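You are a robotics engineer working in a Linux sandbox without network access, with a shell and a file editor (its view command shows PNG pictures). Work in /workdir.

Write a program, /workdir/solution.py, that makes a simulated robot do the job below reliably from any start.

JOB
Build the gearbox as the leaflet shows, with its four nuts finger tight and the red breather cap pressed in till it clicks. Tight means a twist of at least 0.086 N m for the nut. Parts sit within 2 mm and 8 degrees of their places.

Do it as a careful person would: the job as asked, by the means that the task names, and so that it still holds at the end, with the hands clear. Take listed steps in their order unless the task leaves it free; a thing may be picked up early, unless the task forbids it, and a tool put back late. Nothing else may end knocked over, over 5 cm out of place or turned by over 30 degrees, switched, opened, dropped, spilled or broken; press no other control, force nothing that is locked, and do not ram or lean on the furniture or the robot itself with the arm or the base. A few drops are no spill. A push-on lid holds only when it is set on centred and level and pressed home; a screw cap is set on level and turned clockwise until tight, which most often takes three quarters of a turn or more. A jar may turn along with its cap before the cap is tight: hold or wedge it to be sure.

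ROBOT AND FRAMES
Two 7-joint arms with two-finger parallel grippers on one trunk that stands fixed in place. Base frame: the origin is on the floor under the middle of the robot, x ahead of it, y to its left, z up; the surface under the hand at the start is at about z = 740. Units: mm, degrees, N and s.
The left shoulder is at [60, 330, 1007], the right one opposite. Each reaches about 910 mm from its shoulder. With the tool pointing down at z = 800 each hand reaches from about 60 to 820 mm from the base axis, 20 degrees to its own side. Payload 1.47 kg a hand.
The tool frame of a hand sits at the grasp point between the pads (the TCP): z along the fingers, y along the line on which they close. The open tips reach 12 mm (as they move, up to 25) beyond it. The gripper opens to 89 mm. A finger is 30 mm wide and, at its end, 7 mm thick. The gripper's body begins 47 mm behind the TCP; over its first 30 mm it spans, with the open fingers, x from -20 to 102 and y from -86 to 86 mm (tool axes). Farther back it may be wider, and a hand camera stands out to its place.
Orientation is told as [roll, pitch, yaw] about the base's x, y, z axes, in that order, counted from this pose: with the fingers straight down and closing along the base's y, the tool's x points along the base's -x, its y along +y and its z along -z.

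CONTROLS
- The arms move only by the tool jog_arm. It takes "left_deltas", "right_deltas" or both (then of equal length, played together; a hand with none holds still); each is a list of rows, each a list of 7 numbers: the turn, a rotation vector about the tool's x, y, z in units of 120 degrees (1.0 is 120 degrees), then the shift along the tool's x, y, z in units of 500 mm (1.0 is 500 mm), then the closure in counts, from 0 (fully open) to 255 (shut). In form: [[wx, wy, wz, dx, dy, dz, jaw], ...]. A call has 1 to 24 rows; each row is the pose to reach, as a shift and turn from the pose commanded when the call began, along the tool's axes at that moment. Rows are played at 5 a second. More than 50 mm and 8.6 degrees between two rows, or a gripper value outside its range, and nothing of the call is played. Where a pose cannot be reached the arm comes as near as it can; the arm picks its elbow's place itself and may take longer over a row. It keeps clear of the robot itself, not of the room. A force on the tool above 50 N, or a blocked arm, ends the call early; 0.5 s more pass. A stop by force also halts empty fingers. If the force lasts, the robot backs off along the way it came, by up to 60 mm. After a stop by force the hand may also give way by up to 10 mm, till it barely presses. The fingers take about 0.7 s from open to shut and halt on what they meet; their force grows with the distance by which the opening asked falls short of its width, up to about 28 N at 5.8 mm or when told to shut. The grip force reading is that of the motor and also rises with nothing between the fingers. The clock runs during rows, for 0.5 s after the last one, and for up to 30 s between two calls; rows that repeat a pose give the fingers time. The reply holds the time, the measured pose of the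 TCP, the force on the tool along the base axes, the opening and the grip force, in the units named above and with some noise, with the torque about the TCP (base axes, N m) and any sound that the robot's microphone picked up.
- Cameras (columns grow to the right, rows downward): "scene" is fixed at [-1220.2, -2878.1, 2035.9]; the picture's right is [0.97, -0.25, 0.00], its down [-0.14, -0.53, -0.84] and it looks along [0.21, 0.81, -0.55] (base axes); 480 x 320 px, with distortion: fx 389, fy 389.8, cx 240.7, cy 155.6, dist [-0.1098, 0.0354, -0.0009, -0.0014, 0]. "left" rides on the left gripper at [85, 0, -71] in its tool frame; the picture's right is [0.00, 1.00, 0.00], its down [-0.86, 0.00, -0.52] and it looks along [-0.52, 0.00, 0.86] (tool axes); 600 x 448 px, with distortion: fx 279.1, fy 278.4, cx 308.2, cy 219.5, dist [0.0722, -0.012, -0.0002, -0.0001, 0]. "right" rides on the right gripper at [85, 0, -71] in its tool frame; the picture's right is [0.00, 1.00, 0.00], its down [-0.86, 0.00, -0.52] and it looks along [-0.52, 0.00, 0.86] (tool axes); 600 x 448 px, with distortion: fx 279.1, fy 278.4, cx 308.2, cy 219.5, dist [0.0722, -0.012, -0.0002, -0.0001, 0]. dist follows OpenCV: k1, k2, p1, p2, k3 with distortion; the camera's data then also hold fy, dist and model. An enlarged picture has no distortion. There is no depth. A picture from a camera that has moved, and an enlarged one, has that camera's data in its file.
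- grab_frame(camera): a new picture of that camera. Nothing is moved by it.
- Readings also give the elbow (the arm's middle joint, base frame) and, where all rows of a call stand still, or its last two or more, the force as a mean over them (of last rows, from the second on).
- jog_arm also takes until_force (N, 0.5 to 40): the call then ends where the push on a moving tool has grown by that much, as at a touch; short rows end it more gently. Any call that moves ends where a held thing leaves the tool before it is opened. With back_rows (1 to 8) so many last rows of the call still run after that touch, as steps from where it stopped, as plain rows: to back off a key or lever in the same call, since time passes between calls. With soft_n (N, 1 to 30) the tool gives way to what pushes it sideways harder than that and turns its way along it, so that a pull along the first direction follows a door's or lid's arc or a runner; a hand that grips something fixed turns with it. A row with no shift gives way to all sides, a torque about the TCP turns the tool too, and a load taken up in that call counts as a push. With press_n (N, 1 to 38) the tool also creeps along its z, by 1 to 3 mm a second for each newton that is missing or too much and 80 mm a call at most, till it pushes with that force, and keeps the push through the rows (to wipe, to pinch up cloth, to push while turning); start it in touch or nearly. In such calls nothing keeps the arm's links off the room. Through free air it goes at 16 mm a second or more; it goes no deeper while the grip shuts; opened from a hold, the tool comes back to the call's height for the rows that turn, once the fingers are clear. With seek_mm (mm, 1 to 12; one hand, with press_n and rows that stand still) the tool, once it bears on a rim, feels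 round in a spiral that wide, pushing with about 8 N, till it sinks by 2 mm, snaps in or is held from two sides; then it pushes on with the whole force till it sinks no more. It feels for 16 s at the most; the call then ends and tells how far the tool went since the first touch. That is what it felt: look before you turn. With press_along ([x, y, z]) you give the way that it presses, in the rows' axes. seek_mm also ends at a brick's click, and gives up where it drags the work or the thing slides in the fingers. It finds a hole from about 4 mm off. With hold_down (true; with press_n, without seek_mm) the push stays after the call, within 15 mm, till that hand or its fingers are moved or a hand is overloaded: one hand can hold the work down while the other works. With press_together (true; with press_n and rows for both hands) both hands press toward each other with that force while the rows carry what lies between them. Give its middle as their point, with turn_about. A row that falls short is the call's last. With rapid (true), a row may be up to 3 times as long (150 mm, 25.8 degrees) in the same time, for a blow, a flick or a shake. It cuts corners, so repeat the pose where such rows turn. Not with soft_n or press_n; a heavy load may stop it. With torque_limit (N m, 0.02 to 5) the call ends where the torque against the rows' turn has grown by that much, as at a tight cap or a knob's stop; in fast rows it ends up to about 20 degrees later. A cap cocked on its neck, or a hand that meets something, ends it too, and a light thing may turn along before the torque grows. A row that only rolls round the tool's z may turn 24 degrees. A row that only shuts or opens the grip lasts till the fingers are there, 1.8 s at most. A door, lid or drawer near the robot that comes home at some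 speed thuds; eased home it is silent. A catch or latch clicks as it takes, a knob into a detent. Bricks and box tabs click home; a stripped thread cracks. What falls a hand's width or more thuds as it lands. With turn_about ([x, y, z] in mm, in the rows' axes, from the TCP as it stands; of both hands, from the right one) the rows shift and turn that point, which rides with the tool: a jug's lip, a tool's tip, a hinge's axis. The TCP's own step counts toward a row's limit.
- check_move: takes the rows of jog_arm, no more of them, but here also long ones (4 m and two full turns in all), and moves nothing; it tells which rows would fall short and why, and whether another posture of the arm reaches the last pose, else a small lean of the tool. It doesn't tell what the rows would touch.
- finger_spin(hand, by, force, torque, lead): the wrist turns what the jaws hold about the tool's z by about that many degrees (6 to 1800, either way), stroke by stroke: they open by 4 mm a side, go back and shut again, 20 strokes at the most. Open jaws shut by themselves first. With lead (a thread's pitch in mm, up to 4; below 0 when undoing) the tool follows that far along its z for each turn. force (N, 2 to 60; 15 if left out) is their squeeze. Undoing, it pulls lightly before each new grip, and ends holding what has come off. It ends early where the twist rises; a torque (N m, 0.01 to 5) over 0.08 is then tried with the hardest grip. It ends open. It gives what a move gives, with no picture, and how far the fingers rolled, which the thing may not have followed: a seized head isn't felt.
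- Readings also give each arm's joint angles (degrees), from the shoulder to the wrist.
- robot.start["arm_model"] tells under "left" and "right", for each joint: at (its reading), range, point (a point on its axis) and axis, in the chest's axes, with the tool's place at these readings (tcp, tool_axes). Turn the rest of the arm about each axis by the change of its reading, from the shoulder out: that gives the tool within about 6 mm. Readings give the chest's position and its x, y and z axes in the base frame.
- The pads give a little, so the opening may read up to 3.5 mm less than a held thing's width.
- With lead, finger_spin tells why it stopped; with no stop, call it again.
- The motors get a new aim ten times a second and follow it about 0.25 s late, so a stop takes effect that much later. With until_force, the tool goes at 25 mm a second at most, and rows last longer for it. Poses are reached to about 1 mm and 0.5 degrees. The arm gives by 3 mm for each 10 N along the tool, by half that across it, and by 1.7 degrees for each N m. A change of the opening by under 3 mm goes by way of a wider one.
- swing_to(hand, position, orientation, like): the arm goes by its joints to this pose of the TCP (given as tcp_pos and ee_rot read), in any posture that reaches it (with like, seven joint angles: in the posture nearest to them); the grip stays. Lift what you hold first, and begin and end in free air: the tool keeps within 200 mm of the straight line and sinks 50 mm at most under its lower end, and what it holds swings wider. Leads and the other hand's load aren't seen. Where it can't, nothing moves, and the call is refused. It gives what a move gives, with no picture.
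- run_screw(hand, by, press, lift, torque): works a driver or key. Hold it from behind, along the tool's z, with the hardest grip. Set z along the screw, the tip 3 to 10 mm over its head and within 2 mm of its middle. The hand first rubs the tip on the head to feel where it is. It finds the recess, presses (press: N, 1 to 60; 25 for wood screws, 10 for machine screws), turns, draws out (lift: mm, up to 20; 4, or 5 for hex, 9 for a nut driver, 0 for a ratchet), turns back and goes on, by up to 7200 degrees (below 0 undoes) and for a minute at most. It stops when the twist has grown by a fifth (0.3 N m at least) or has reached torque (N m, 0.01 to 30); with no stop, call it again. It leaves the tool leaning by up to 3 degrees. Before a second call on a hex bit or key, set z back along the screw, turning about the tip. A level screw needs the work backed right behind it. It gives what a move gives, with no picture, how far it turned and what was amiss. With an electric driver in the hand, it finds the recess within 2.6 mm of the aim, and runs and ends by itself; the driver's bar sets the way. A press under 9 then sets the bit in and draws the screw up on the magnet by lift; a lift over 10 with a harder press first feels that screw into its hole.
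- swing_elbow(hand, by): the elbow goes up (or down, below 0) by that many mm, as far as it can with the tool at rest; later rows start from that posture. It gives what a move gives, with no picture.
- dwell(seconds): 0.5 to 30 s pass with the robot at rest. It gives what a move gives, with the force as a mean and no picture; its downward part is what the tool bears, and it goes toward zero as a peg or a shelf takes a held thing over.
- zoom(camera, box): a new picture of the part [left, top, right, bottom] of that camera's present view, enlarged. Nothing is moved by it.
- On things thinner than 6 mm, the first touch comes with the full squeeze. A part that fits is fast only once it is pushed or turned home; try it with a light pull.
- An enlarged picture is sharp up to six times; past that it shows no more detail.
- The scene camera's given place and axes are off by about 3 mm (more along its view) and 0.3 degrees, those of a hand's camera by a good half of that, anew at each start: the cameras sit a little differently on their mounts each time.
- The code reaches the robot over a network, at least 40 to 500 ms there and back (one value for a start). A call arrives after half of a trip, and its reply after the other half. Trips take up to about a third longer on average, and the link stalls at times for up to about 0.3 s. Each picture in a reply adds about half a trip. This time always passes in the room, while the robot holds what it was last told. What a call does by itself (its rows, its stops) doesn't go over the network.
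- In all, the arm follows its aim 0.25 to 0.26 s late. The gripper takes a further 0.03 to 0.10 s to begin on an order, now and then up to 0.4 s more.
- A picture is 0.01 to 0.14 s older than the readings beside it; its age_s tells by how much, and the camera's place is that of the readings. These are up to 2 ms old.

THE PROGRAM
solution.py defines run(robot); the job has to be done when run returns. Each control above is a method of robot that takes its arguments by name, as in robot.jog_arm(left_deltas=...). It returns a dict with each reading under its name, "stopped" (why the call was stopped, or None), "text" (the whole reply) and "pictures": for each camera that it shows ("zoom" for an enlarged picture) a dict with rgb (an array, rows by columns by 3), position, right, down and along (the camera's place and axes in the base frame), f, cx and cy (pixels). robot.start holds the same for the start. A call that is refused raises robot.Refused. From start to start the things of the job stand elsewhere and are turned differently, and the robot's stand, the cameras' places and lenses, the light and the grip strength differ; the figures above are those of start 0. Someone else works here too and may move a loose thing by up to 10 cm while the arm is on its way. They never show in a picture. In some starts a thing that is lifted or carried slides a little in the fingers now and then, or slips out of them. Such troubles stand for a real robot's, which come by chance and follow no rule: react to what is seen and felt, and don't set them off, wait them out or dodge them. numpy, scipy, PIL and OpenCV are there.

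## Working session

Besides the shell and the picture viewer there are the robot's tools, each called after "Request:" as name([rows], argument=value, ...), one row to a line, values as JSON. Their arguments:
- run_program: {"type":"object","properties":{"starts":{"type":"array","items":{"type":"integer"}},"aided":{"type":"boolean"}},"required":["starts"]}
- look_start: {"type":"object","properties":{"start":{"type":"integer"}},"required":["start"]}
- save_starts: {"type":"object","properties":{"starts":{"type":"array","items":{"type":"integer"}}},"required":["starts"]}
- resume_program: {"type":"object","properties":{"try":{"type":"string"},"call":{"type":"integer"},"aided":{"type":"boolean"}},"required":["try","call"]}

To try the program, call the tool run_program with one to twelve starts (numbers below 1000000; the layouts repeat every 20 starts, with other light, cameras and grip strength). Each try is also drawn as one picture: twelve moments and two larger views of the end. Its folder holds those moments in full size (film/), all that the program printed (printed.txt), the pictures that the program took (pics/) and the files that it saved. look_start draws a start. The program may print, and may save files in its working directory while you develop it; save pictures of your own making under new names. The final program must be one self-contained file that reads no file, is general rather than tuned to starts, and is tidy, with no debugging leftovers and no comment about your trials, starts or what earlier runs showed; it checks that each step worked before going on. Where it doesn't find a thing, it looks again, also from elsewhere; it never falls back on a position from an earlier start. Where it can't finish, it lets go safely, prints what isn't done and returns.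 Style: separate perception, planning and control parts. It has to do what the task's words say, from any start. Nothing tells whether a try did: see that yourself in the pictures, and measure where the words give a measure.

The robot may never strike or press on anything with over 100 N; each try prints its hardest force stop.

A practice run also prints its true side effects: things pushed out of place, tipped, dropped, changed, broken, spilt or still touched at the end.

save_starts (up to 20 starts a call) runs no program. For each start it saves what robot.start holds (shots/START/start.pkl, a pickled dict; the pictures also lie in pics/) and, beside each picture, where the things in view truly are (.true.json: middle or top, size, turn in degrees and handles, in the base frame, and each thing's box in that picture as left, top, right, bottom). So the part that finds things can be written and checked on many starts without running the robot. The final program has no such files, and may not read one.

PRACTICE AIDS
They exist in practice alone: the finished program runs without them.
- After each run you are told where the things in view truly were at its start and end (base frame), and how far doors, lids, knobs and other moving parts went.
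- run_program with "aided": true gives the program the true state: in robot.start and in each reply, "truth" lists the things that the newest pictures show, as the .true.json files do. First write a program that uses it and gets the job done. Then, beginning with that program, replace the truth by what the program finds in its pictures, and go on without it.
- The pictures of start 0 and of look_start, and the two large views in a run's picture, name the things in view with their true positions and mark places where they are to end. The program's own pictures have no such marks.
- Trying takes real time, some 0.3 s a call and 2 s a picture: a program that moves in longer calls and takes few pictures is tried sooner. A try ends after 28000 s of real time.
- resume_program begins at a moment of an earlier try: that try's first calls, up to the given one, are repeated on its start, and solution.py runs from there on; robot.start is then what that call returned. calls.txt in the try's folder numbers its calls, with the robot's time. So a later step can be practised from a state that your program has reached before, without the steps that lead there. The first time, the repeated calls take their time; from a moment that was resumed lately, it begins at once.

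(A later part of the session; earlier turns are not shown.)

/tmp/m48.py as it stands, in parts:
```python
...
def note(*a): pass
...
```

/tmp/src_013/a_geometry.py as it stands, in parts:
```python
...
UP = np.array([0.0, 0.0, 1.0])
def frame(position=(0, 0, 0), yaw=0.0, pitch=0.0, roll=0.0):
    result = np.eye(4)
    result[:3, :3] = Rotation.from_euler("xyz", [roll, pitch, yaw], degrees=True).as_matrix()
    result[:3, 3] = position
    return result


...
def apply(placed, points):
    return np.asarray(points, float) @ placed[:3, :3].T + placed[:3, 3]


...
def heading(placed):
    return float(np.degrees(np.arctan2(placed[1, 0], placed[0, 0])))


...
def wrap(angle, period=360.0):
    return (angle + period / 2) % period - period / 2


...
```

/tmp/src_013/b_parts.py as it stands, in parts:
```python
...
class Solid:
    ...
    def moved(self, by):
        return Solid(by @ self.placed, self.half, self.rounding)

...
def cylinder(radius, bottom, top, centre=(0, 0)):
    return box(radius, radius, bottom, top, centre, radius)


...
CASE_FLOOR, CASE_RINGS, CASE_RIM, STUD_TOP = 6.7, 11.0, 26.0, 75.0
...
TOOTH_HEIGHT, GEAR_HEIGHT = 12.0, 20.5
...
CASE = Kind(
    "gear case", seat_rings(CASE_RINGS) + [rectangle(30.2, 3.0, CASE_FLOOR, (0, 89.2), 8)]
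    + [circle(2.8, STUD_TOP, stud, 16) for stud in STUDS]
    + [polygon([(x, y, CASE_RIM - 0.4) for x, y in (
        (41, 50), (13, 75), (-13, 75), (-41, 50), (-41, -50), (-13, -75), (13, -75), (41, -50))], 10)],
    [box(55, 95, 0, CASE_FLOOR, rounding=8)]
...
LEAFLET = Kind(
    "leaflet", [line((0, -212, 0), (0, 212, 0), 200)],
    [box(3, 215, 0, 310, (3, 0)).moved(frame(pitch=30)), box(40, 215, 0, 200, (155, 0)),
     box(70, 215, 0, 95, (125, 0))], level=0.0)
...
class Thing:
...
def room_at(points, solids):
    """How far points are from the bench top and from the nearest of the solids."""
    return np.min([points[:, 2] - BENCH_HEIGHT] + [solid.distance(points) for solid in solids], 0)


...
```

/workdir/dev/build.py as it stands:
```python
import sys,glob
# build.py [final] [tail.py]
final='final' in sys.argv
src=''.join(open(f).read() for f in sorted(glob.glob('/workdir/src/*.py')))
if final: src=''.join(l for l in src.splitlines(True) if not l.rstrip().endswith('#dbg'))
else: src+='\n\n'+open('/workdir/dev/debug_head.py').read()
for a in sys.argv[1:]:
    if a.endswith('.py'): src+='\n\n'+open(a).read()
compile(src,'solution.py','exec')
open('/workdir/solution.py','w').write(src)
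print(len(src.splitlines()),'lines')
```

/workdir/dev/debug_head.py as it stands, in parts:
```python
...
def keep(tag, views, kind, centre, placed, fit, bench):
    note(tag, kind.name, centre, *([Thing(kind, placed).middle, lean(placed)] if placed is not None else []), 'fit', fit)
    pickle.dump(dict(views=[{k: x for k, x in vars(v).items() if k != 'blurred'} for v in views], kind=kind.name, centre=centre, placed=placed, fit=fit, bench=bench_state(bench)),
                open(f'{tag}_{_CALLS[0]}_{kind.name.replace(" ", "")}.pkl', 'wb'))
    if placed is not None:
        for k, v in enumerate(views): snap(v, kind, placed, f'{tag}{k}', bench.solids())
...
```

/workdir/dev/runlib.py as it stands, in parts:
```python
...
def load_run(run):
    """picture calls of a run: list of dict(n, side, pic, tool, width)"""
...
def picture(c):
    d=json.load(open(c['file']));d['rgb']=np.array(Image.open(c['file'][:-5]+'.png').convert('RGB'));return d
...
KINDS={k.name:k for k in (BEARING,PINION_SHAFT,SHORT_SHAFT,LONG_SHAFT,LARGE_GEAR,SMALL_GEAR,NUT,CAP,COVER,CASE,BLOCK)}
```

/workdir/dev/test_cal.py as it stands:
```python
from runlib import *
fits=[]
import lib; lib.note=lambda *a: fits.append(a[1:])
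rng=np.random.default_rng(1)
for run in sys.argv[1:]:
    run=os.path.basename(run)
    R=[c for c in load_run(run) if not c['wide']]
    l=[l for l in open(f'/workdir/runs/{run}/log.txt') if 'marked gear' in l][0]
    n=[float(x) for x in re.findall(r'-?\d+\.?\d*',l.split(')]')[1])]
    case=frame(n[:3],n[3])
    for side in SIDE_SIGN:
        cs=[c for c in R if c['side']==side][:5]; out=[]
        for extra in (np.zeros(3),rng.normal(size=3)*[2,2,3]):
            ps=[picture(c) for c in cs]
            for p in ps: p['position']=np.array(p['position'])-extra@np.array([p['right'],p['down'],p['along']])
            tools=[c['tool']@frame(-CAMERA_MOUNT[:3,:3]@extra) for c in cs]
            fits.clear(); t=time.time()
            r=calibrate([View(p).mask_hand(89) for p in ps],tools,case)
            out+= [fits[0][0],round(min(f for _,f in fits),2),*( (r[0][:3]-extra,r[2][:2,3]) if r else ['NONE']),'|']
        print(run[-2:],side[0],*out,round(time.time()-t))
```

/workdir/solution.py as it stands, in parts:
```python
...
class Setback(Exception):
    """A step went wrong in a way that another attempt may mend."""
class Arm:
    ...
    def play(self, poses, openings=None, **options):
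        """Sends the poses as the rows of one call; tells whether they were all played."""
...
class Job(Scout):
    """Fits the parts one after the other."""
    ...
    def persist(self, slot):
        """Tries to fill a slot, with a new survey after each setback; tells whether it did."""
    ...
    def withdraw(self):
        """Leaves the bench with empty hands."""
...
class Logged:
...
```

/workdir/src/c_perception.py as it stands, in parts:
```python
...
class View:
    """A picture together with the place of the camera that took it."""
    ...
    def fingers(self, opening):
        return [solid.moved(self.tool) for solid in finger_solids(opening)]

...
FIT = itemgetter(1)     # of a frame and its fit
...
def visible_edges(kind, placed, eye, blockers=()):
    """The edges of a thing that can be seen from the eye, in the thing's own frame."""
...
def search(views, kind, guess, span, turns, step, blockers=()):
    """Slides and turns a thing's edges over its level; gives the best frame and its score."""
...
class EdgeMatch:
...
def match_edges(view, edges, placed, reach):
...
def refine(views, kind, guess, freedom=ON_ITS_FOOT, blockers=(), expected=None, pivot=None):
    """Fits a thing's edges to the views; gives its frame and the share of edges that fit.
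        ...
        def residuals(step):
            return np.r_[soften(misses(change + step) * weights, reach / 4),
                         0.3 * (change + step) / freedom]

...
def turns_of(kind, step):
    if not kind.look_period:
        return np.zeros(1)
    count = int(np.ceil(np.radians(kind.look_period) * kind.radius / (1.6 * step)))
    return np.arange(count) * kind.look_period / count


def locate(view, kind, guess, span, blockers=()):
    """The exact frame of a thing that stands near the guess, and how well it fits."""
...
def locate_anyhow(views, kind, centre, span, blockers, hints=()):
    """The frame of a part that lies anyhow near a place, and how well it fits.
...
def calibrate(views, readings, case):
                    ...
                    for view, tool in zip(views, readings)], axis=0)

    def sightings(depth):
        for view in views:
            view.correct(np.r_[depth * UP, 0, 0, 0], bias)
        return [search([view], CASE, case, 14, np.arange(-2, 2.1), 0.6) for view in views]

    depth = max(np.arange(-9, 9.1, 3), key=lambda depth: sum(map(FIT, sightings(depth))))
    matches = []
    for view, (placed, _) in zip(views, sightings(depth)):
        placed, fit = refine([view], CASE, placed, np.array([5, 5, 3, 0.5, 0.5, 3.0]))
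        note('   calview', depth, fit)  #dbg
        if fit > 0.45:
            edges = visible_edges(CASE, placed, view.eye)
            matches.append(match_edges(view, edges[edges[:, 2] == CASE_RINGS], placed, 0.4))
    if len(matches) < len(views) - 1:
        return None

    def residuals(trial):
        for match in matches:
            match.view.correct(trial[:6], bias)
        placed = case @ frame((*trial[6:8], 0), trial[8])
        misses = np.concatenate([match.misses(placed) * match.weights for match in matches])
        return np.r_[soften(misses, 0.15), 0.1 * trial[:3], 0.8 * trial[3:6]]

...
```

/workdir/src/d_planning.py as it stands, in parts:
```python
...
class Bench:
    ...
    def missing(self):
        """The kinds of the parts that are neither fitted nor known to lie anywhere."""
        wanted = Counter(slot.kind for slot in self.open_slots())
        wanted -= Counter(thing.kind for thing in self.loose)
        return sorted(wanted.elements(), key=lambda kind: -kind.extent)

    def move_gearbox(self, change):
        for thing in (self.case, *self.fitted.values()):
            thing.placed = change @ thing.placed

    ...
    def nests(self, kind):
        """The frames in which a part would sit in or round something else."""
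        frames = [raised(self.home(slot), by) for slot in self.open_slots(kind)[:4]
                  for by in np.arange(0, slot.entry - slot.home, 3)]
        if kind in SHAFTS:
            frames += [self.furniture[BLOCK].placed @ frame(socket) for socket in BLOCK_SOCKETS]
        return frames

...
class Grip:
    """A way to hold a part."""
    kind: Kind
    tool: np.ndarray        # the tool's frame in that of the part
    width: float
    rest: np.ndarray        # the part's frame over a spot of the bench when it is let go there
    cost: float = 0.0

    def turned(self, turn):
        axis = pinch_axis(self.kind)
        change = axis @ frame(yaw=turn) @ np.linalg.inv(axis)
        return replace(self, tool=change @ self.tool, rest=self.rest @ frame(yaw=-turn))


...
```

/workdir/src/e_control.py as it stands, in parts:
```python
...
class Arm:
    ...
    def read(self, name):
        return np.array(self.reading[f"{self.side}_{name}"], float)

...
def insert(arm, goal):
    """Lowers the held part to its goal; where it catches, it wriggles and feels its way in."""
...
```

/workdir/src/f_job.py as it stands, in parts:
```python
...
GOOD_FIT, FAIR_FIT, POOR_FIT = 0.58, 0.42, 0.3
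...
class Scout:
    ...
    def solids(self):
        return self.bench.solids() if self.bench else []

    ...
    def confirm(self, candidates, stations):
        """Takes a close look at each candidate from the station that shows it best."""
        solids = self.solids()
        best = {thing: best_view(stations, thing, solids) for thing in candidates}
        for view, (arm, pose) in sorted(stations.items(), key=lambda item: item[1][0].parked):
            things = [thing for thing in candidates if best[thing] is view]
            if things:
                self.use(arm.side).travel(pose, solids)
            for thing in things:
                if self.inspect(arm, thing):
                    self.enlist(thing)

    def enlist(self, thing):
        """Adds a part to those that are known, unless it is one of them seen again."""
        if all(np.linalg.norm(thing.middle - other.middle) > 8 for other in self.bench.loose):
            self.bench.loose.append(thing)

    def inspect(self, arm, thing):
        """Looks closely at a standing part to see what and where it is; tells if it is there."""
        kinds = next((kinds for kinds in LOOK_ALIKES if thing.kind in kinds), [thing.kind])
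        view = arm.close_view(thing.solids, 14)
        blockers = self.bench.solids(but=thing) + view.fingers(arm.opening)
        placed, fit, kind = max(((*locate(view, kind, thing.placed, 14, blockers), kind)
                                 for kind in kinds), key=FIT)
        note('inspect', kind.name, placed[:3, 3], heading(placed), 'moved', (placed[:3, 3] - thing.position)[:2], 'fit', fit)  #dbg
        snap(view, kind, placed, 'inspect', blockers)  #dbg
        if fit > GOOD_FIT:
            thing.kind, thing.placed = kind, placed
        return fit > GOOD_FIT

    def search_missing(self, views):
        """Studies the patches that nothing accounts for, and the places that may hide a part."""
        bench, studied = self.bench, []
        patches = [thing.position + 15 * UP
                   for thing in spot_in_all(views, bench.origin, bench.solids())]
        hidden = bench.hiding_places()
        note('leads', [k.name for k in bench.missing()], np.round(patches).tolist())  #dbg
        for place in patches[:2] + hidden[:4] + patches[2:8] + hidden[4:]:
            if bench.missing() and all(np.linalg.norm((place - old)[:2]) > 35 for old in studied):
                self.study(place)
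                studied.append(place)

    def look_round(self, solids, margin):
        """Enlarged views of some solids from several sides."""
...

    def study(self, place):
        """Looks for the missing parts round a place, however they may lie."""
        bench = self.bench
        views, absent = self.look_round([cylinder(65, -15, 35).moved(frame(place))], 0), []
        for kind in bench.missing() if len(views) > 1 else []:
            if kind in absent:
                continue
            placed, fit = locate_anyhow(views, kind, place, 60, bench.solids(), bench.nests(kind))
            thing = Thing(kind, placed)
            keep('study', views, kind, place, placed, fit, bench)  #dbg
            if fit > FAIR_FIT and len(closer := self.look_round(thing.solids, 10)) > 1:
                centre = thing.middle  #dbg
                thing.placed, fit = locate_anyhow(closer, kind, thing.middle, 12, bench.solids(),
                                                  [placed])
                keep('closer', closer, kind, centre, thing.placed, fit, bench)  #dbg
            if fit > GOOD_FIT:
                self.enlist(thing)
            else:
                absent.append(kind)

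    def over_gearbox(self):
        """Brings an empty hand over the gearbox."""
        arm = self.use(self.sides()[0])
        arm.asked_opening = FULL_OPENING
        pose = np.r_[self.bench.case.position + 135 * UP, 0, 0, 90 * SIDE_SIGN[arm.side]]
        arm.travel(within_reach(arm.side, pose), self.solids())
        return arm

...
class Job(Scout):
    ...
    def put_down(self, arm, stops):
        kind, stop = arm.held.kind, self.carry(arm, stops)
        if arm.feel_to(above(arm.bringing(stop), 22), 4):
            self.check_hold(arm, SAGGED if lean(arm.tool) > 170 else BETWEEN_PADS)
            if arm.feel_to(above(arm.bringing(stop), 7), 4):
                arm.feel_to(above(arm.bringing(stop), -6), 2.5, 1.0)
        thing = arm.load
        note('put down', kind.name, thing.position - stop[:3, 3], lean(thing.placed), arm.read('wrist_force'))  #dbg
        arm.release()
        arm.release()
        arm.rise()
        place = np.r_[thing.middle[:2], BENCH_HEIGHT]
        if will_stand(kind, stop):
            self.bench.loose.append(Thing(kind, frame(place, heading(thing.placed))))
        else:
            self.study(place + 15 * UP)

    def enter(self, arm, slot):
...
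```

View /workdir/view/a.png

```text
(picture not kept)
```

```bash
cd /workdir && sed -i 's/^def note(\*a): fits.append(a\[1:\])/import lib; lib.note=lambda *a: fits.append(a[1:])/' dev/test_cal.py && sed -i 's/        if fit > 0.5:$/        if fit > 0.45:/' src/c_perception.py; export OMP_NUM_THREADS=1; (python3 dev/test_cal.py runs/016_start4* > /tmp/a.txt &  python3 dev/test_cal.py runs/016_start5* runs/013* > /tmp/b.txt; wait); cat /tmp/a.txt /tmp/b.txt
```

```text
41 l 3.0 0.53 [-0.48 -2.78  3.22] [549.86  49.6 ] | 3.0 0.53 [-0.47 -2.76  3.23] [549.86  49.6 ] | 6
41 r -3.0 0.45 [ 0.31  2.05 -1.3 ] [549.8   49.69] | -3.0 0.45 [ 0.33  2.05 -1.3 ] [549.8   49.69] | 6
42 l 3.0 0.53 [-0.69  0.24  2.29] [550.37  -0.06] | 3.0 0.53 [-0.69  0.24  2.29] [550.37  -0.06] | 6
42 r 3.0 0.43 [ 0.56 -0.05  4.04] [550.29   0.06] | 6.0 0.43 [ 0.58 -0.05  4.05] [550.29   0.06] | 6
43 l 3.0 0.54 [ 0.24 -1.51  3.46] [549.97  99.99] | 3.0 0.54 [ 0.23 -1.51  3.45] [549.97  99.99] | 6
43 r -3.0 0.46 [-0.82 -0.08 -1.63] [550.16  99.96] | -3.0 0.46 [-0.82 -0.09 -1.64] [550.16  99.96] | 7
45 l 3.0 0.52 [0.49 0.06 2.03] [450.44  -0.15] | 3.0 0.52 [0.5  0.06 2.04] [450.44  -0.15] | 6
45 r 3.0 0.44 [ 0.24 -0.94  1.09] [450.51  -0.15] | 3.0 0.44 [ 0.25 -0.93  1.09] [450.52  -0.15] | 6
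46 l 0.0 0.53 [ 1.03 -0.34  1.47] [599.96  -0.27] | 3.0 0.53 [ 1.03 -0.35  1.47] [599.96  -0.27] | 5
46 r 6.0 0.42 [ 0.35 -0.12  5.51] [600.    -0.27] | 6.0 0.42 [ 0.35 -0.11  5.51] [600.    -0.27] | 6
47 l -3.0 0.55 [-0.57  0.62 -1.17] [550.16  49.98] | -3.0 0.56 [-0.58  0.64 -1.16] [550.16  49.98] | 6
47 r 0.0 0.44 [ 0.04  0.83 -0.89] [550.2   50.05] | 0.0 0.44 [ 0.04  0.81 -0.89] [550.2   50.05] | 5
48 l 0.0 0.52 [-1.24 -0.29 -0.93] [500.32 -50.1 ] | 0.0 0.52 [-1.24 -0.29 -0.94] [500.33 -50.1 ] | 5
48 r 0.0 0.43 [ 0.68 -0.28  1.22] [500.24 -49.95] | 0.0 0.43 [ 0.68 -0.26  1.21] [500.24 -49.95] | 5
49 l 0.0 0.54 [-0.24 -1.06  0.23] [399.47 -49.94] | 0.0 0.54 [-0.23 -1.05  0.23] [399.47 -49.94] | 5
49 r -3.0 0.46 [ 0.9  -0.85 -2.6 ] [399.48 -49.9 ] | -3.0 0.46 [ 0.89 -0.83 -2.61] [399.49 -49.9 ] | 5
50 l -3.0 0.54 [ 1.22 -0.96 -2.21] [399.79  49.34] | -3.0 0.54 [ 1.21 -0.97 -2.21] [399.79  49.34] | 6
50 r 3.0 0.44 [0.05 0.89 2.14] [399.59  49.51] | 3.0 0.44 [0.04 0.9  2.16] [399.6  49.5] | 6
51 l 3.0 0.53 [-2.25 -1.16  0.83] [ 449.92 -100.2 ] | 3.0 0.54 [-2.26 -1.17  0.84] [ 449.92 -100.2 ] | 6
51 r 3.0 0.43 [0.11 0.01 3.37] [ 450.01 -100.07] | 6.0 0.42 [0.11 0.02 3.37] [ 450.01 -100.06] | 6
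52 l 0.0 0.53 [-0.26 -0.47 -0.96] [550.23 -50.07] | -3.0 0.53 [-0.27 -0.47 -0.96] [550.23 -50.07] | 6
52 r 3.0 0.44 [0.58 1.47 2.91] [550.22 -49.99] | 0.0 0.44 [0.57 1.46 2.91] [550.22 -49.99] | 6
53 l 3.0 0.51 [ 0.34 -0.56  2.05] [400.23 -50.61] | 3.0 0.51 [ 0.33 -0.57  2.04] [400.23 -50.61] | 6
53 r -3.0 0.47 [ 0.31  2.32 -0.62] [400.25 -50.42] | 0.0 0.48 [ 0.31  2.32 -0.62] [400.26 -50.42] | 6
40 l 0.0 0.55 [ 1.25 -0.42 -1.58] [549.82  50.18] | 0.0 0.55 [ 1.24 -0.39 -1.59] [549.82  50.18] | 5
40 r 3.0 0.46 [ 1.62 -3.54  1.78] [549.9  50.2] | 3.0 0.46 [ 1.63 -3.53  1.79] [549.9   50.21] | 6
44 l 3.0 0.51 [-1.13 -0.59  2.93] [500.06  49.68] | 3.0 0.51 [-1.14 -0.59  2.94] [500.06  49.68] | 6
44 r 3.0 0.44 [ 2.64 -1.3   2.45] [500.25  49.81] | 3.0 0.44 [ 2.6  -1.31  2.47] [500.25  49.8 ] | 5
57 l 3.0 0.53 [-0.25 -0.7   3.77] [600.13  99.75] | 6.0 0.53 [-0.25 -0.7   3.76] [600.13  99.75] | 5
57 r -3.0 0.44 [-0.02  1.33 -1.07] [600.02 100.03] | -3.0 0.44 [ 0.02  1.33 -1.09] [600.02 100.03] | 4
```

```bash
cd /workdir && python3 - <<'E'
def sub(p,*pairs):
    s=open(p).read()
    for a,b in pairs:
        assert s.count(a)==1,(a,s.count(a))
        s=s.replace(a,b)
    open(p,'w').write(s)
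open('/workdir/dev/edit.py','w').write('''def sub(p,*pairs):
    p='/workdir/src/'+p; s=open(p).read()
    for a,b in pairs:
        assert s.count(a)==1,(a,s.count(a))
        s=s.replace(a,b)
    open(p,'w').write(s)
def between(p,a,b,new):
    p='/workdir/src/'+p; s=open(p).read(); assert s.count(a)==1,(a,s.count(a))
    i=s.index(a); j=s.index(b,i) if b else len(s); open(p,'w').write(s[:i]+new+s[j:])
''')
import sys; sys.path.insert(0,'dev')
from edit import *
between('c_perception.py',"    matches = []\n    for view, (placed, _)","    def residuals(trial):\n        for match",'''    matches, fits = [], []
    for view, (placed, _) in zip(views, sightings(depth)):
        placed, fit = refine([view], CASE, placed, np.array([5, 5, 3, 0.5, 0.5, 3.0]))
        edges = visible_edges(CASE, placed, view.eye)
        matches.append(match_edges(view, edges[edges[:, 2] == CASE_RINGS], placed, 0.4))
        fits.append(fit)
    note('   calviews', depth, np.array(fits))  #dbg
    if np.mean(fits) < 0.56:
        return None

''')
sub('b_parts.py',("""    kind: Kind
    placed: np.ndarray

    @property
    def position""","""    kind: Kind
    placed: np.ndarray
    certainty: float = 1.0

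    @property
    def position"""))
sub('d_planning.py',("""    def move_gearbox(self""",'''    def enlist(self, *things):
        """Notes loose parts; of two at one place, or with one too many, the less certain goes."""
        parts, self.loose = [*things, *self.loose], []
        for part in sorted(parts, key=lambda part: -part.certainty):
            if part.kind in self.missing() and all(
                    np.linalg.norm(part.middle - other.middle) > 8 for other in self.loose):
                self.loose.append(part)

    def bears(self, thing):
        """Whether a part can lie where it seems to; the leaflet is too steep to hold any."""
        points = apply(thing.placed, np.vstack(thing.kind.edges)[:, :3])
        return room_at(points, self.solids(but=self.furniture[LEAFLET])).min() < GEAR_HEIGHT + 2

    def move_gearbox(self'''))
between('f_job.py',"    def enlist(self, thing):","    def inspect(","")
sub('f_job.py',("""                if self.inspect(arm, thing):
                    self.enlist(thing)""","""                if self.inspect(arm, thing):
                    self.bench.enlist(thing)"""),
("            thing.kind, thing.placed = kind, placed\n","            thing.kind, thing.placed, thing.certainty = kind, placed, fit\n"),
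("        bench, studied = self.bench, []\n","        bench, studied, doubtful = self.bench, [], []\n"),
("""                self.study(place)
                studied.append(place)
""","""                doubtful += self.study(place)
                studied.append(place)
        bench.enlist(*doubtful)
"""))
between('f_job.py',"    def study(self, place):","    def over_gearbox",'''    def study(self, place):
        """Looks for the missing parts round a place, however they lie; gives the doubtful finds."""
        bench, absent, doubtful = self.bench, [], []
        views = self.look_round([cylinder(65, -15, 35).moved(frame(place))], 0)
        for kind in bench.missing() if len(views) > 1 else []:
            if kind in absent:
                continue
            thing = Thing(kind, *locate_anyhow(views, kind, place, 60, bench.solids(),
                                               bench.nests(kind)))
            keep('study', views, kind, place, thing.placed, thing.certainty, bench)  #dbg
            if thing.certainty > FAIR_FIT and bench.bears(thing):
                closer = self.look_round(thing.solids, 10)
                centre = thing.middle  #dbg
                thing = Thing(kind, *locate_anyhow(closer if len(closer) > 1 else views, kind,
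                                                   thing.middle, 12, bench.solids(), [thing.placed]))
                keep('closer', closer, kind, centre, thing.placed, thing.certainty, bench)  #dbg
            if thing.certainty > FAIR_FIT and bench.bears(thing):
                if thing.certainty > GOOD_FIT:
                    bench.enlist(Thing(kind, thing.placed))
                    continue
                doubtful.append(thing)
            absent.append(kind)
        return doubtful

''')
sub('f_job.py',("            self.study(place + 15 * UP)\n","            self.bench.enlist(*self.study(place + 15 * UP))\n"))
E
cat > /tmp/p48.py <<'E'
import sys; sys.path.insert(0,'/workdir/dev')
from runlib import *
for run in sorted(glob.glob('/workdir/runs/016*')):
    run=os.path.basename(run); L=open(f'/workdir/runs/{run}/log.txt').read()
    if run.endswith('46'): continue
    cal={m[1]:(np.array(m[2].split(),float),np.array(m[3].split(),float)) for m in re.finditer(r'cal (\w+) \[(.*?)\] \[(.*?)\]',L)}
    R={c['n']:c for c in load_run(run)}
    for m in re.finditer(r'\[(\d+) .*?\] inspect (pinion shaft|nut|small gear) \[(.*?)\] \S+ moved \[(.*?)\] fit (\S+)',L):
        if not 0.36<float(m[5])<(0.8 if m[2]!='nut' else 0.66): continue
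        c=R[int(m[1])]; v=View(picture(c),*cal[c['side']]); k=KINDS[m[2]]
        g=np.array(m[3].split(),float); g[:2]-=np.array(m[4].split(),float); bl=v.fingers(89)
        out=[]
        for turns in np.array_split(turns_of(k,0.3),3):
            p,s=search([v],k,frame(g),14,turns,0.3,bl); p,f=refine([v],k,p,blockers=bl); out+=[(p[:2,3]-g[:2]).round(1),round(s,2),round(f,2),'|']
        print(run[-2:],m[1],m[2],m[5],*out)
E
python3 /tmp/p48.py; grep -h "left the tool" runs/01[36]*/replies.txt | grep -o "^[0-9]* jog_arm {[^}]*}\|tcp_pos: [^|]*\|stopped in row [0-9]*" | paste - - - | cut -c1-120
```

```text
41 69 pinion shaft 0.64 [-3.9  5.5] 0.44 0.27 | [-3.2  4.6] 0.52 0.62 | [-3.8  5.6] 0.42 0.24 |
41 77 small gear 0.79 [ 2.8 -1.8] 0.68 0.83 | [ 2.8 -1.6] 0.52 0.63 | [ 2.9 -1.7] 0.61 0.72 |
43 62 nut 0.63 [3.1 3.2] 0.46 0.67 | [3.3 3.1] 0.58 0.63 | [3.4 3. ] 0.67 0.63 |
43 66 nut 0.65 [0.6 1.2] 0.41 0.45 | [ 1.5 -0.9] 0.55 0.56 | [ 1. -1.] 0.62 0.65 |
43 80 small gear 0.76 [ 5.  -3.2] 0.67 0.78 | [ 5.1 -3.1] 0.57 0.64 | [ 5.  -3.2] 0.5 0.61 |
43 189 nut 0.64 [-0.1  0.1] 0.48 0.65 | [0.1 0. ] 0.58 0.62 | [-0.1  0.2] 0.66 0.61 |
45 70 nut 0.65 [ 0.9 -2.5] 0.58 0.68 | [ 0.9 -2.5] 0.6 0.67 | [ 0.6 -2.4] 0.41 0.51 |
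47 60 nut 0.57 [3.4 4. ] 0.52 0.62 | [3.3 4. ] 0.63 0.61 | [3.5 4.3] 0.52 0.64 |
48 55 nut 0.63 [2.7 2.6] 0.62 0.64 | [2.6 2.8] 0.56 0.59 | [2.9 2.8] 0.48 0.56 |
48 62 pinion shaft 0.44 [-10.    7.1] 0.39 0.43 | [-10.1   7.2] 0.39 0.44 | [-8.9  5.7] 0.37 0.78 |
48 75 small gear 0.78 [ 3.6 -0.5] 0.59 0.73 | [ 3.6 -0.6] 0.69 0.81 | [ 3.7 -0.6] 0.59 0.68 |
49 144 pinion shaft 0.47 [-8.8  9.4] 0.46 0.55 | [-9.   9.5] 0.45 0.49 | [-9.5  9.8] 0.47 0.46 |
49 784 nut 0.43 [-0.2  0.6] 0.31 0.35 | [-0.1 -0.2] 0.26 0.32 | [-0.1  0.6] 0.35 0.42 |
50 56 pinion shaft 0.78 [-2.   0.3] 0.58 0.76 | [-2.2  0.3] 0.37 0.52 | [-2.   0.4] 0.5 0.75 |
51 55 pinion shaft 0.78 [0.3 0.1] 0.51 0.67 | [0.3 0.1] 0.51 0.81 | [0.3 0.1] 0.66 0.79 |
51 327 small gear 0.64 [ 0.  -0.1] 0.69 0.64 | [0.3 0.1] 0.61 0.56 | [0.3 0.1] 0.61 0.55 |
51 466 nut 0.58 [-0.7 -1.6] 0.31 0.39 | [-0.8 -1.6] 0.24 0.39 | [-1.1 -1.3] 0.38 0.59 |
51 594 small gear 0.5 [0.7 0.2] 0.49 0.44 | [1.1 0.7] 0.46 0.42 | [1.1 0.6] 0.43 0.41 |
53 55 pinion shaft 0.75 [-6.4 10.8] 0.3 0.75 | [11.3 10. ] 0.25 0.24 | [10.8 10.1] 0.25 0.23 |
129 jog_arm {'right_deltas': (10, 255)}	tcp_pos: [570.3, -124.1, 859.1] 	stopped in row 8
455 jog_arm {'right_deltas': (15, 255)}	tcp_pos: [584.2, 19.6, 892.5] 	stopped in row 12
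344 jog_arm {'right_deltas': (10, 255)}	tcp_pos: [418.9, -179.8, 873.4] 	stopped in row 9
405 jog_arm {'right_deltas': (10, 255)}	tcp_pos: [426.7, -181.0, 880.3] 	stopped in row 10
225 jog_arm {'left_deltas': (10, 255)}	tcp_pos: [553.4, 311.2, 909.8] 	stopped in row 9
473 jog_arm {'right_deltas': (10, 255)}	tcp_pos: [647.7, -322.8, 881.5] 	stopped in row 10
533 jog_arm {'right_deltas': (12, 255)}	tcp_pos: [598.9, -38.8, 882.6] 	stopped in row 12
137 jog_arm {'right_deltas': (10, 255)}	tcp_pos: [611.8, -247.0, 880.4] 	stopped in row 10
378 jog_arm {'left_deltas': (21, 255), 'until_force': 5}	tcp_pos: [549.6, 55.3, 847.5] 	stopped in row 15
346 jog_arm {'right_deltas': (10, 255)}	tcp_pos: [273.7, -324.2, 875.2] 	stopped in row 9
748 jog_arm {'right_deltas': (20, 255), 'until_force': 4}	tcp_pos: [284.3, -26.3, 818.8] 	stopped in row 15
285 jog_arm {'left_deltas': (10, 255)}	tcp_pos: [400.8, 262.6, 907.2] 	stopped in row 9
431 jog_arm {'right_deltas': (10, 255)}	tcp_pos: [289.9, -132.4, 890.5] 	stopped in row 10
696 jog_arm {'right_deltas': (13, 255)}	tcp_pos: [450.2, -142.1, 893.0] 	stopped in row 12
460 jog_arm {'right_deltas': (10, 255)}	tcp_pos: [486.1, -447.5, 881.3] 	stopped in row 10
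518 jog_arm {'right_deltas': (10, 255)}	tcp_pos: [486.4, -446.8, 867.6] 	stopped in row 8
576 jog_arm {'right_deltas': (10, 255)}	tcp_pos: [486.0, -448.3, 866.2] 	stopped in row 8
```

```bash
cd /workdir && python3 - <<'E'
import sys; sys.path.insert(0,'dev')
from edit import *
between('c_perception.py',"    alike = round(kind.look_period","def agreement",'''    turns = turns_of(kind, step) - kind.look_period / 6
    rough, _ = search([view], kind, guess, span, turns, step, blockers)
    starts = [search([view], kind, rough, 4, some, step, blockers)[0]
              for some in np.array_split(turns, min(len(turns), 3))]
    return max((refine([view], kind, start, blockers=blockers) for start in starts), key=FIT)


''')
E
cat > /tmp/p48.py <<'E'
import sys; sys.path.insert(0,'/workdir/dev')
from runlib import *
import collections; D=collections.defaultdict(list)
for run in sys.argv[1:]:
    run=os.path.basename(run); L=open(f'/workdir/runs/{run}/log.txt').read()
    if run.endswith('46'): continue
    cal={m[1]:(np.array(m[2].split(),float),np.array(m[3].split(),float)) for m in re.finditer(r'cal (\w+) \[(.*?)\] \[(.*?)\]',L)}
    R={c['n']:c for c in load_run(run)}
    for m in re.finditer(r'\[(\d+) .*?\] inspect ([a-z ]+) \[(.*?)\] (\S+) moved \[(.*?)\] fit (\S+)',L):
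        if m[2]=='ball bearing': continue
        c=R[int(m[1])]; v=View(picture(c),*cal[c['side']]); k=KINDS[m[2]]
        g0=np.array(m[3].split(),float); g=g0.copy(); g[:2]-=np.array(m[5].split(),float); bl=v.fingers(c['width'])
        p,f=locate(v,k,frame(g),14,bl); old=float(m[6]); dy=wrap(heading(p)-float(m[4]),k.look_period or 1)
        D[k.name,old>0.5].append((old,f))
        if max(f,old)>0.5 and (abs(f-old)>0.09 or abs(dy)>3): print(run[-2:],m[1],m[2],old,round(f,2),(p[:3,3]-g0)[:2],round(dy,1))
for k,v in sorted(D.items()): v=np.array(v); print(k,len(v),v.mean(0),v.min(0),v.max(0))
E
export OMP_NUM_THREADS=1; (python3 /tmp/p48.py runs/016_start4* > /tmp/a.txt &  python3 /tmp/p48.py runs/016_start5* > /tmp/b.txt; wait); cat /tmp/a.txt /tmp/b.txt; grep -h tighten runs/016*/log.txt | awk '{t=$6; if(t==4) printf "\n"; printf "%d ", $7}' | paste -sd'|' | fold -w 200
```

```text
41 77 small gear 0.79 0.89 [ 0.01 -0.03] -0.1
41 205 large gear 0.85 0.85 [0.06 0.01] 64.2
41 439 nut 0.78 0.77 [0.24 0.03] -4.3
42 70 nut 0.76 0.79 [0.22 0.02] -4.1
42 78 large gear 0.91 0.91 [-0.06  0.01] 64.2
42 239 large gear 0.89 0.93 [-0.01 -0.  ] 63.9
43 62 nut 0.63 0.65 [-0.34  0.17] 5.6
45 55 long shaft 0.81 0.81 [ 0.05 -0.02] 5.6
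45 83 nut 0.77 0.77 [0.09 0.02] -6.2
47 76 large gear 0.91 0.92 [ 0.09 -0.04] -64.2
47 265 short shaft 0.86 0.88 [0.04 0.05] -3.7
47 303 large gear 0.81 0.81 [0.01 0.02] -64.3
48 62 pinion shaft 0.44 0.8 [ 1.13 -1.36] -6.3
48 81 large gear 0.95 0.96 [0.   0.01] 64.2
49 144 pinion shaft 0.47 0.84 [ 2.41 -1.32] 11.3
('breather cap', True) 22 [0.95 0.95] [0.88 0.87] [1. 1.]
('cover', True) 18 [0.82 0.81] [0.7 0.7] [0.9  0.88]
('large gear', True) 35 [0.89 0.9 ] [0.8  0.77] [0.97 0.97]
('long shaft', True) 17 [0.84 0.85] [0.81 0.81] [0.87 0.87]
('nut', False) 7 [0.24 0.24] [0.07 0.07] [0.43 0.44]
('nut', True) 86 [0.75 0.76] [0.57 0.62] [0.87 0.88]
('pinion shaft', False) 2 [0.45 0.82] [0.44 0.8 ] [0.47 0.84]
('pinion shaft', True) 16 [0.85 0.86] [0.64 0.67] [0.92 0.91]
('short shaft', True) 17 [0.84 0.85] [0.79 0.78] [0.87 0.89]
('small gear', False) 5 [0.16 0.13] [0.09 0.08] [0.19 0.16]
('small gear', True) 17 [0.84 0.85] [0.76 0.78] [0.91 0.89]
51 316 large gear 0.92 0.92 [-0.05 -0.02] 64.2
51 477 nut 0.73 0.72 [ 0.01 -0.01] 3.1
51 690 large gear 0.94 0.94 [0.03 0.01] -64.2
52 60 short shaft 0.84 0.85 [-0.01 -0.1 ] 5.0
('breather cap', True) 19 [0.93 0.93] [0.86 0.82] [1. 1.]
('cover', True) 15 [0.81 0.81] [0.75 0.74] [0.85 0.84]
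('large gear', True) 28 [0.89 0.89] [0.77 0.76] [0.97 0.97]
('long shaft', True) 12 [0.85 0.86] [0.79 0.78] [0.89 0.89]
('nut', False) 8 [0.22 0.24] [0.14 0.13] [0.3  0.32]
('nut', True) 77 [0.76 0.77] [0.58 0.59] [0.92 0.89]
('pinion shaft', True) 13 [0.84 0.84] [0.75 0.76] [0.91 0.91]
('short shaft', True) 12 [0.86 0.87] [0.83 0.84] [0.9 0.9]
('small gear', False) 5 [0.24 0.24] [0.14 0.16] [0.5  0.45]
('small gear', True) 13 [0.83 0.83] [0.64 0.65] [0.9  0.87]
|31 61 66 105 98 145 |88 118 148 |58 77 117 130 |26 93 111 106 |19 76 126 169 |35 45 |83 110 162 |32 47 118 141 |41 101 110 |36 85 86 125 |40 64 84 153 |61 81 119 153 |36 85 139 |48 80 89 102 98 86 94
 77 102 24 |34 -32 20 -50 -48 -115 -86 -16 110 113 |45 77 77 144 |53 79 90 128 |72 96 95 102 110 |61 84 111 123 |44 68 96 132 |80 85 103 114 |43 69 91 117 116 |65 58 70 124 107 |63 93 129 |40 76 96 12
1 |37 81 99 163 |63 74 93 106 95 88 86 80 51 72 |19 -6 -37 -53 -87 -117 32 140 119 |59 69 145 |43 50 50 136 117 |89 68 116 144 |61 86 124 |70 106 108 |59 84 159 |70 95 119 |40 73 112 101 |49 82 82 97 
87 74 101 47 37 24 |134 118 |41 70 139 |46 61 112 108 |42 86 119 149 |52 85 116 112 |55 100 125 |60 66 103 119 |54 62 96 150 |72 77 130 144 |66 105 162 |62 98 120 
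```

```bash
cd /workdir && cat > dev/t_slip.py <<'E'
CHANCE = {'pinion shaft': .6, 'short shaft': .5, 'long shaft': .5, 'large gear': .3, 'small gear': .3, 'cover': .4, 'nut': .8, 'breather cap': 1, 'ball bearing': .12}
LIMIT = 6000
class Truthful(Logged):
    seen = set()
    def __getattr__(self, name):
        inner = Logged.__getattr__(self, name)
        def call(**k):
            if _time.time() - _T0 > LIMIT + 900: raise TimeoutError
            r = inner(**k)
            if name in ('zoom', 'grab_frame') and JOB.bench and not any(a.held for a in JOB.arms.values()):
                for t in r.get('truth') or []:
                    key = (t['name'], *np.round(np.array(t['centre']) / 6), round(t.get('tilt', 0) / 10))
                    if key not in self.seen:
                        self.seen.add(key)
                        if JOB.bench.mishaps: note('TRUTH', t['name'], t['centre'], 'tilt', t.get('tilt'))
            return r
        return call
class Clumsy(Job):
    doom = None
    def drop_during(self, arm, action, low):
        play, rng, self.doom = arm.play, self.rng, None
        def loose(poses, openings=None, **o):
            arm.play = play
            k = int(rng.uniform(low, .8) * len(poses)); w = arm.grip.width + 8
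            arm.held = None
            play(poses, [0] * k + [w] * (len(poses) - k), **o)
            note('DROP at row', k, 'of', len(poses), poses[k])
            raise Setback('let fall')
        arm.play = loose
        try: return action()
        finally: arm.play = play
    def carry(self, arm, goals, stroke=0.0):
        act = lambda: Job.carry(self, arm, goals, stroke)
        return self.drop_during(arm, act, 0) if self.doom == 'carry' else act()
    def pick_up(self, arm, thing, plan):
        rise = arm.rise
        if self.doom == 'rise': arm.rise = lambda: self.drop_during(arm, rise, .1)
        try: Job.pick_up(self, arm, thing, plan)
        finally: arm.rise = rise
def run(robot):
    global JOB, ATTEMPTS
    ATTEMPTS = 5
    JOB = job = Clumsy(Truthful(robot))
    job.rng = np.random.default_rng(int(robot.start['pictures']['left']['rgb'].astype(int).sum()))
    try:
        for slot in job.slots[:13] + [job.slots[-1], job.slots[13]]:
            if _time.time() - _T0 > LIMIT: print('time is up before', slot.name); break
            job.doom = job.rng.choice(['rise', 'carry', 'carry']) if job.rng.random() < CHANCE[slot.kind.name] else None
            if not job.persist(slot): print('FAILED', slot.name); break
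        job.withdraw()
    except TimeoutError: print('time is up')
E
cp -r src /tmp/src_016; python3 dev/build.py dev/t_slip.py; python3 -m pyflakes solution.py 2>&1 | head
```

```text
2440 lines
python3.13: No module named pyflakes
```

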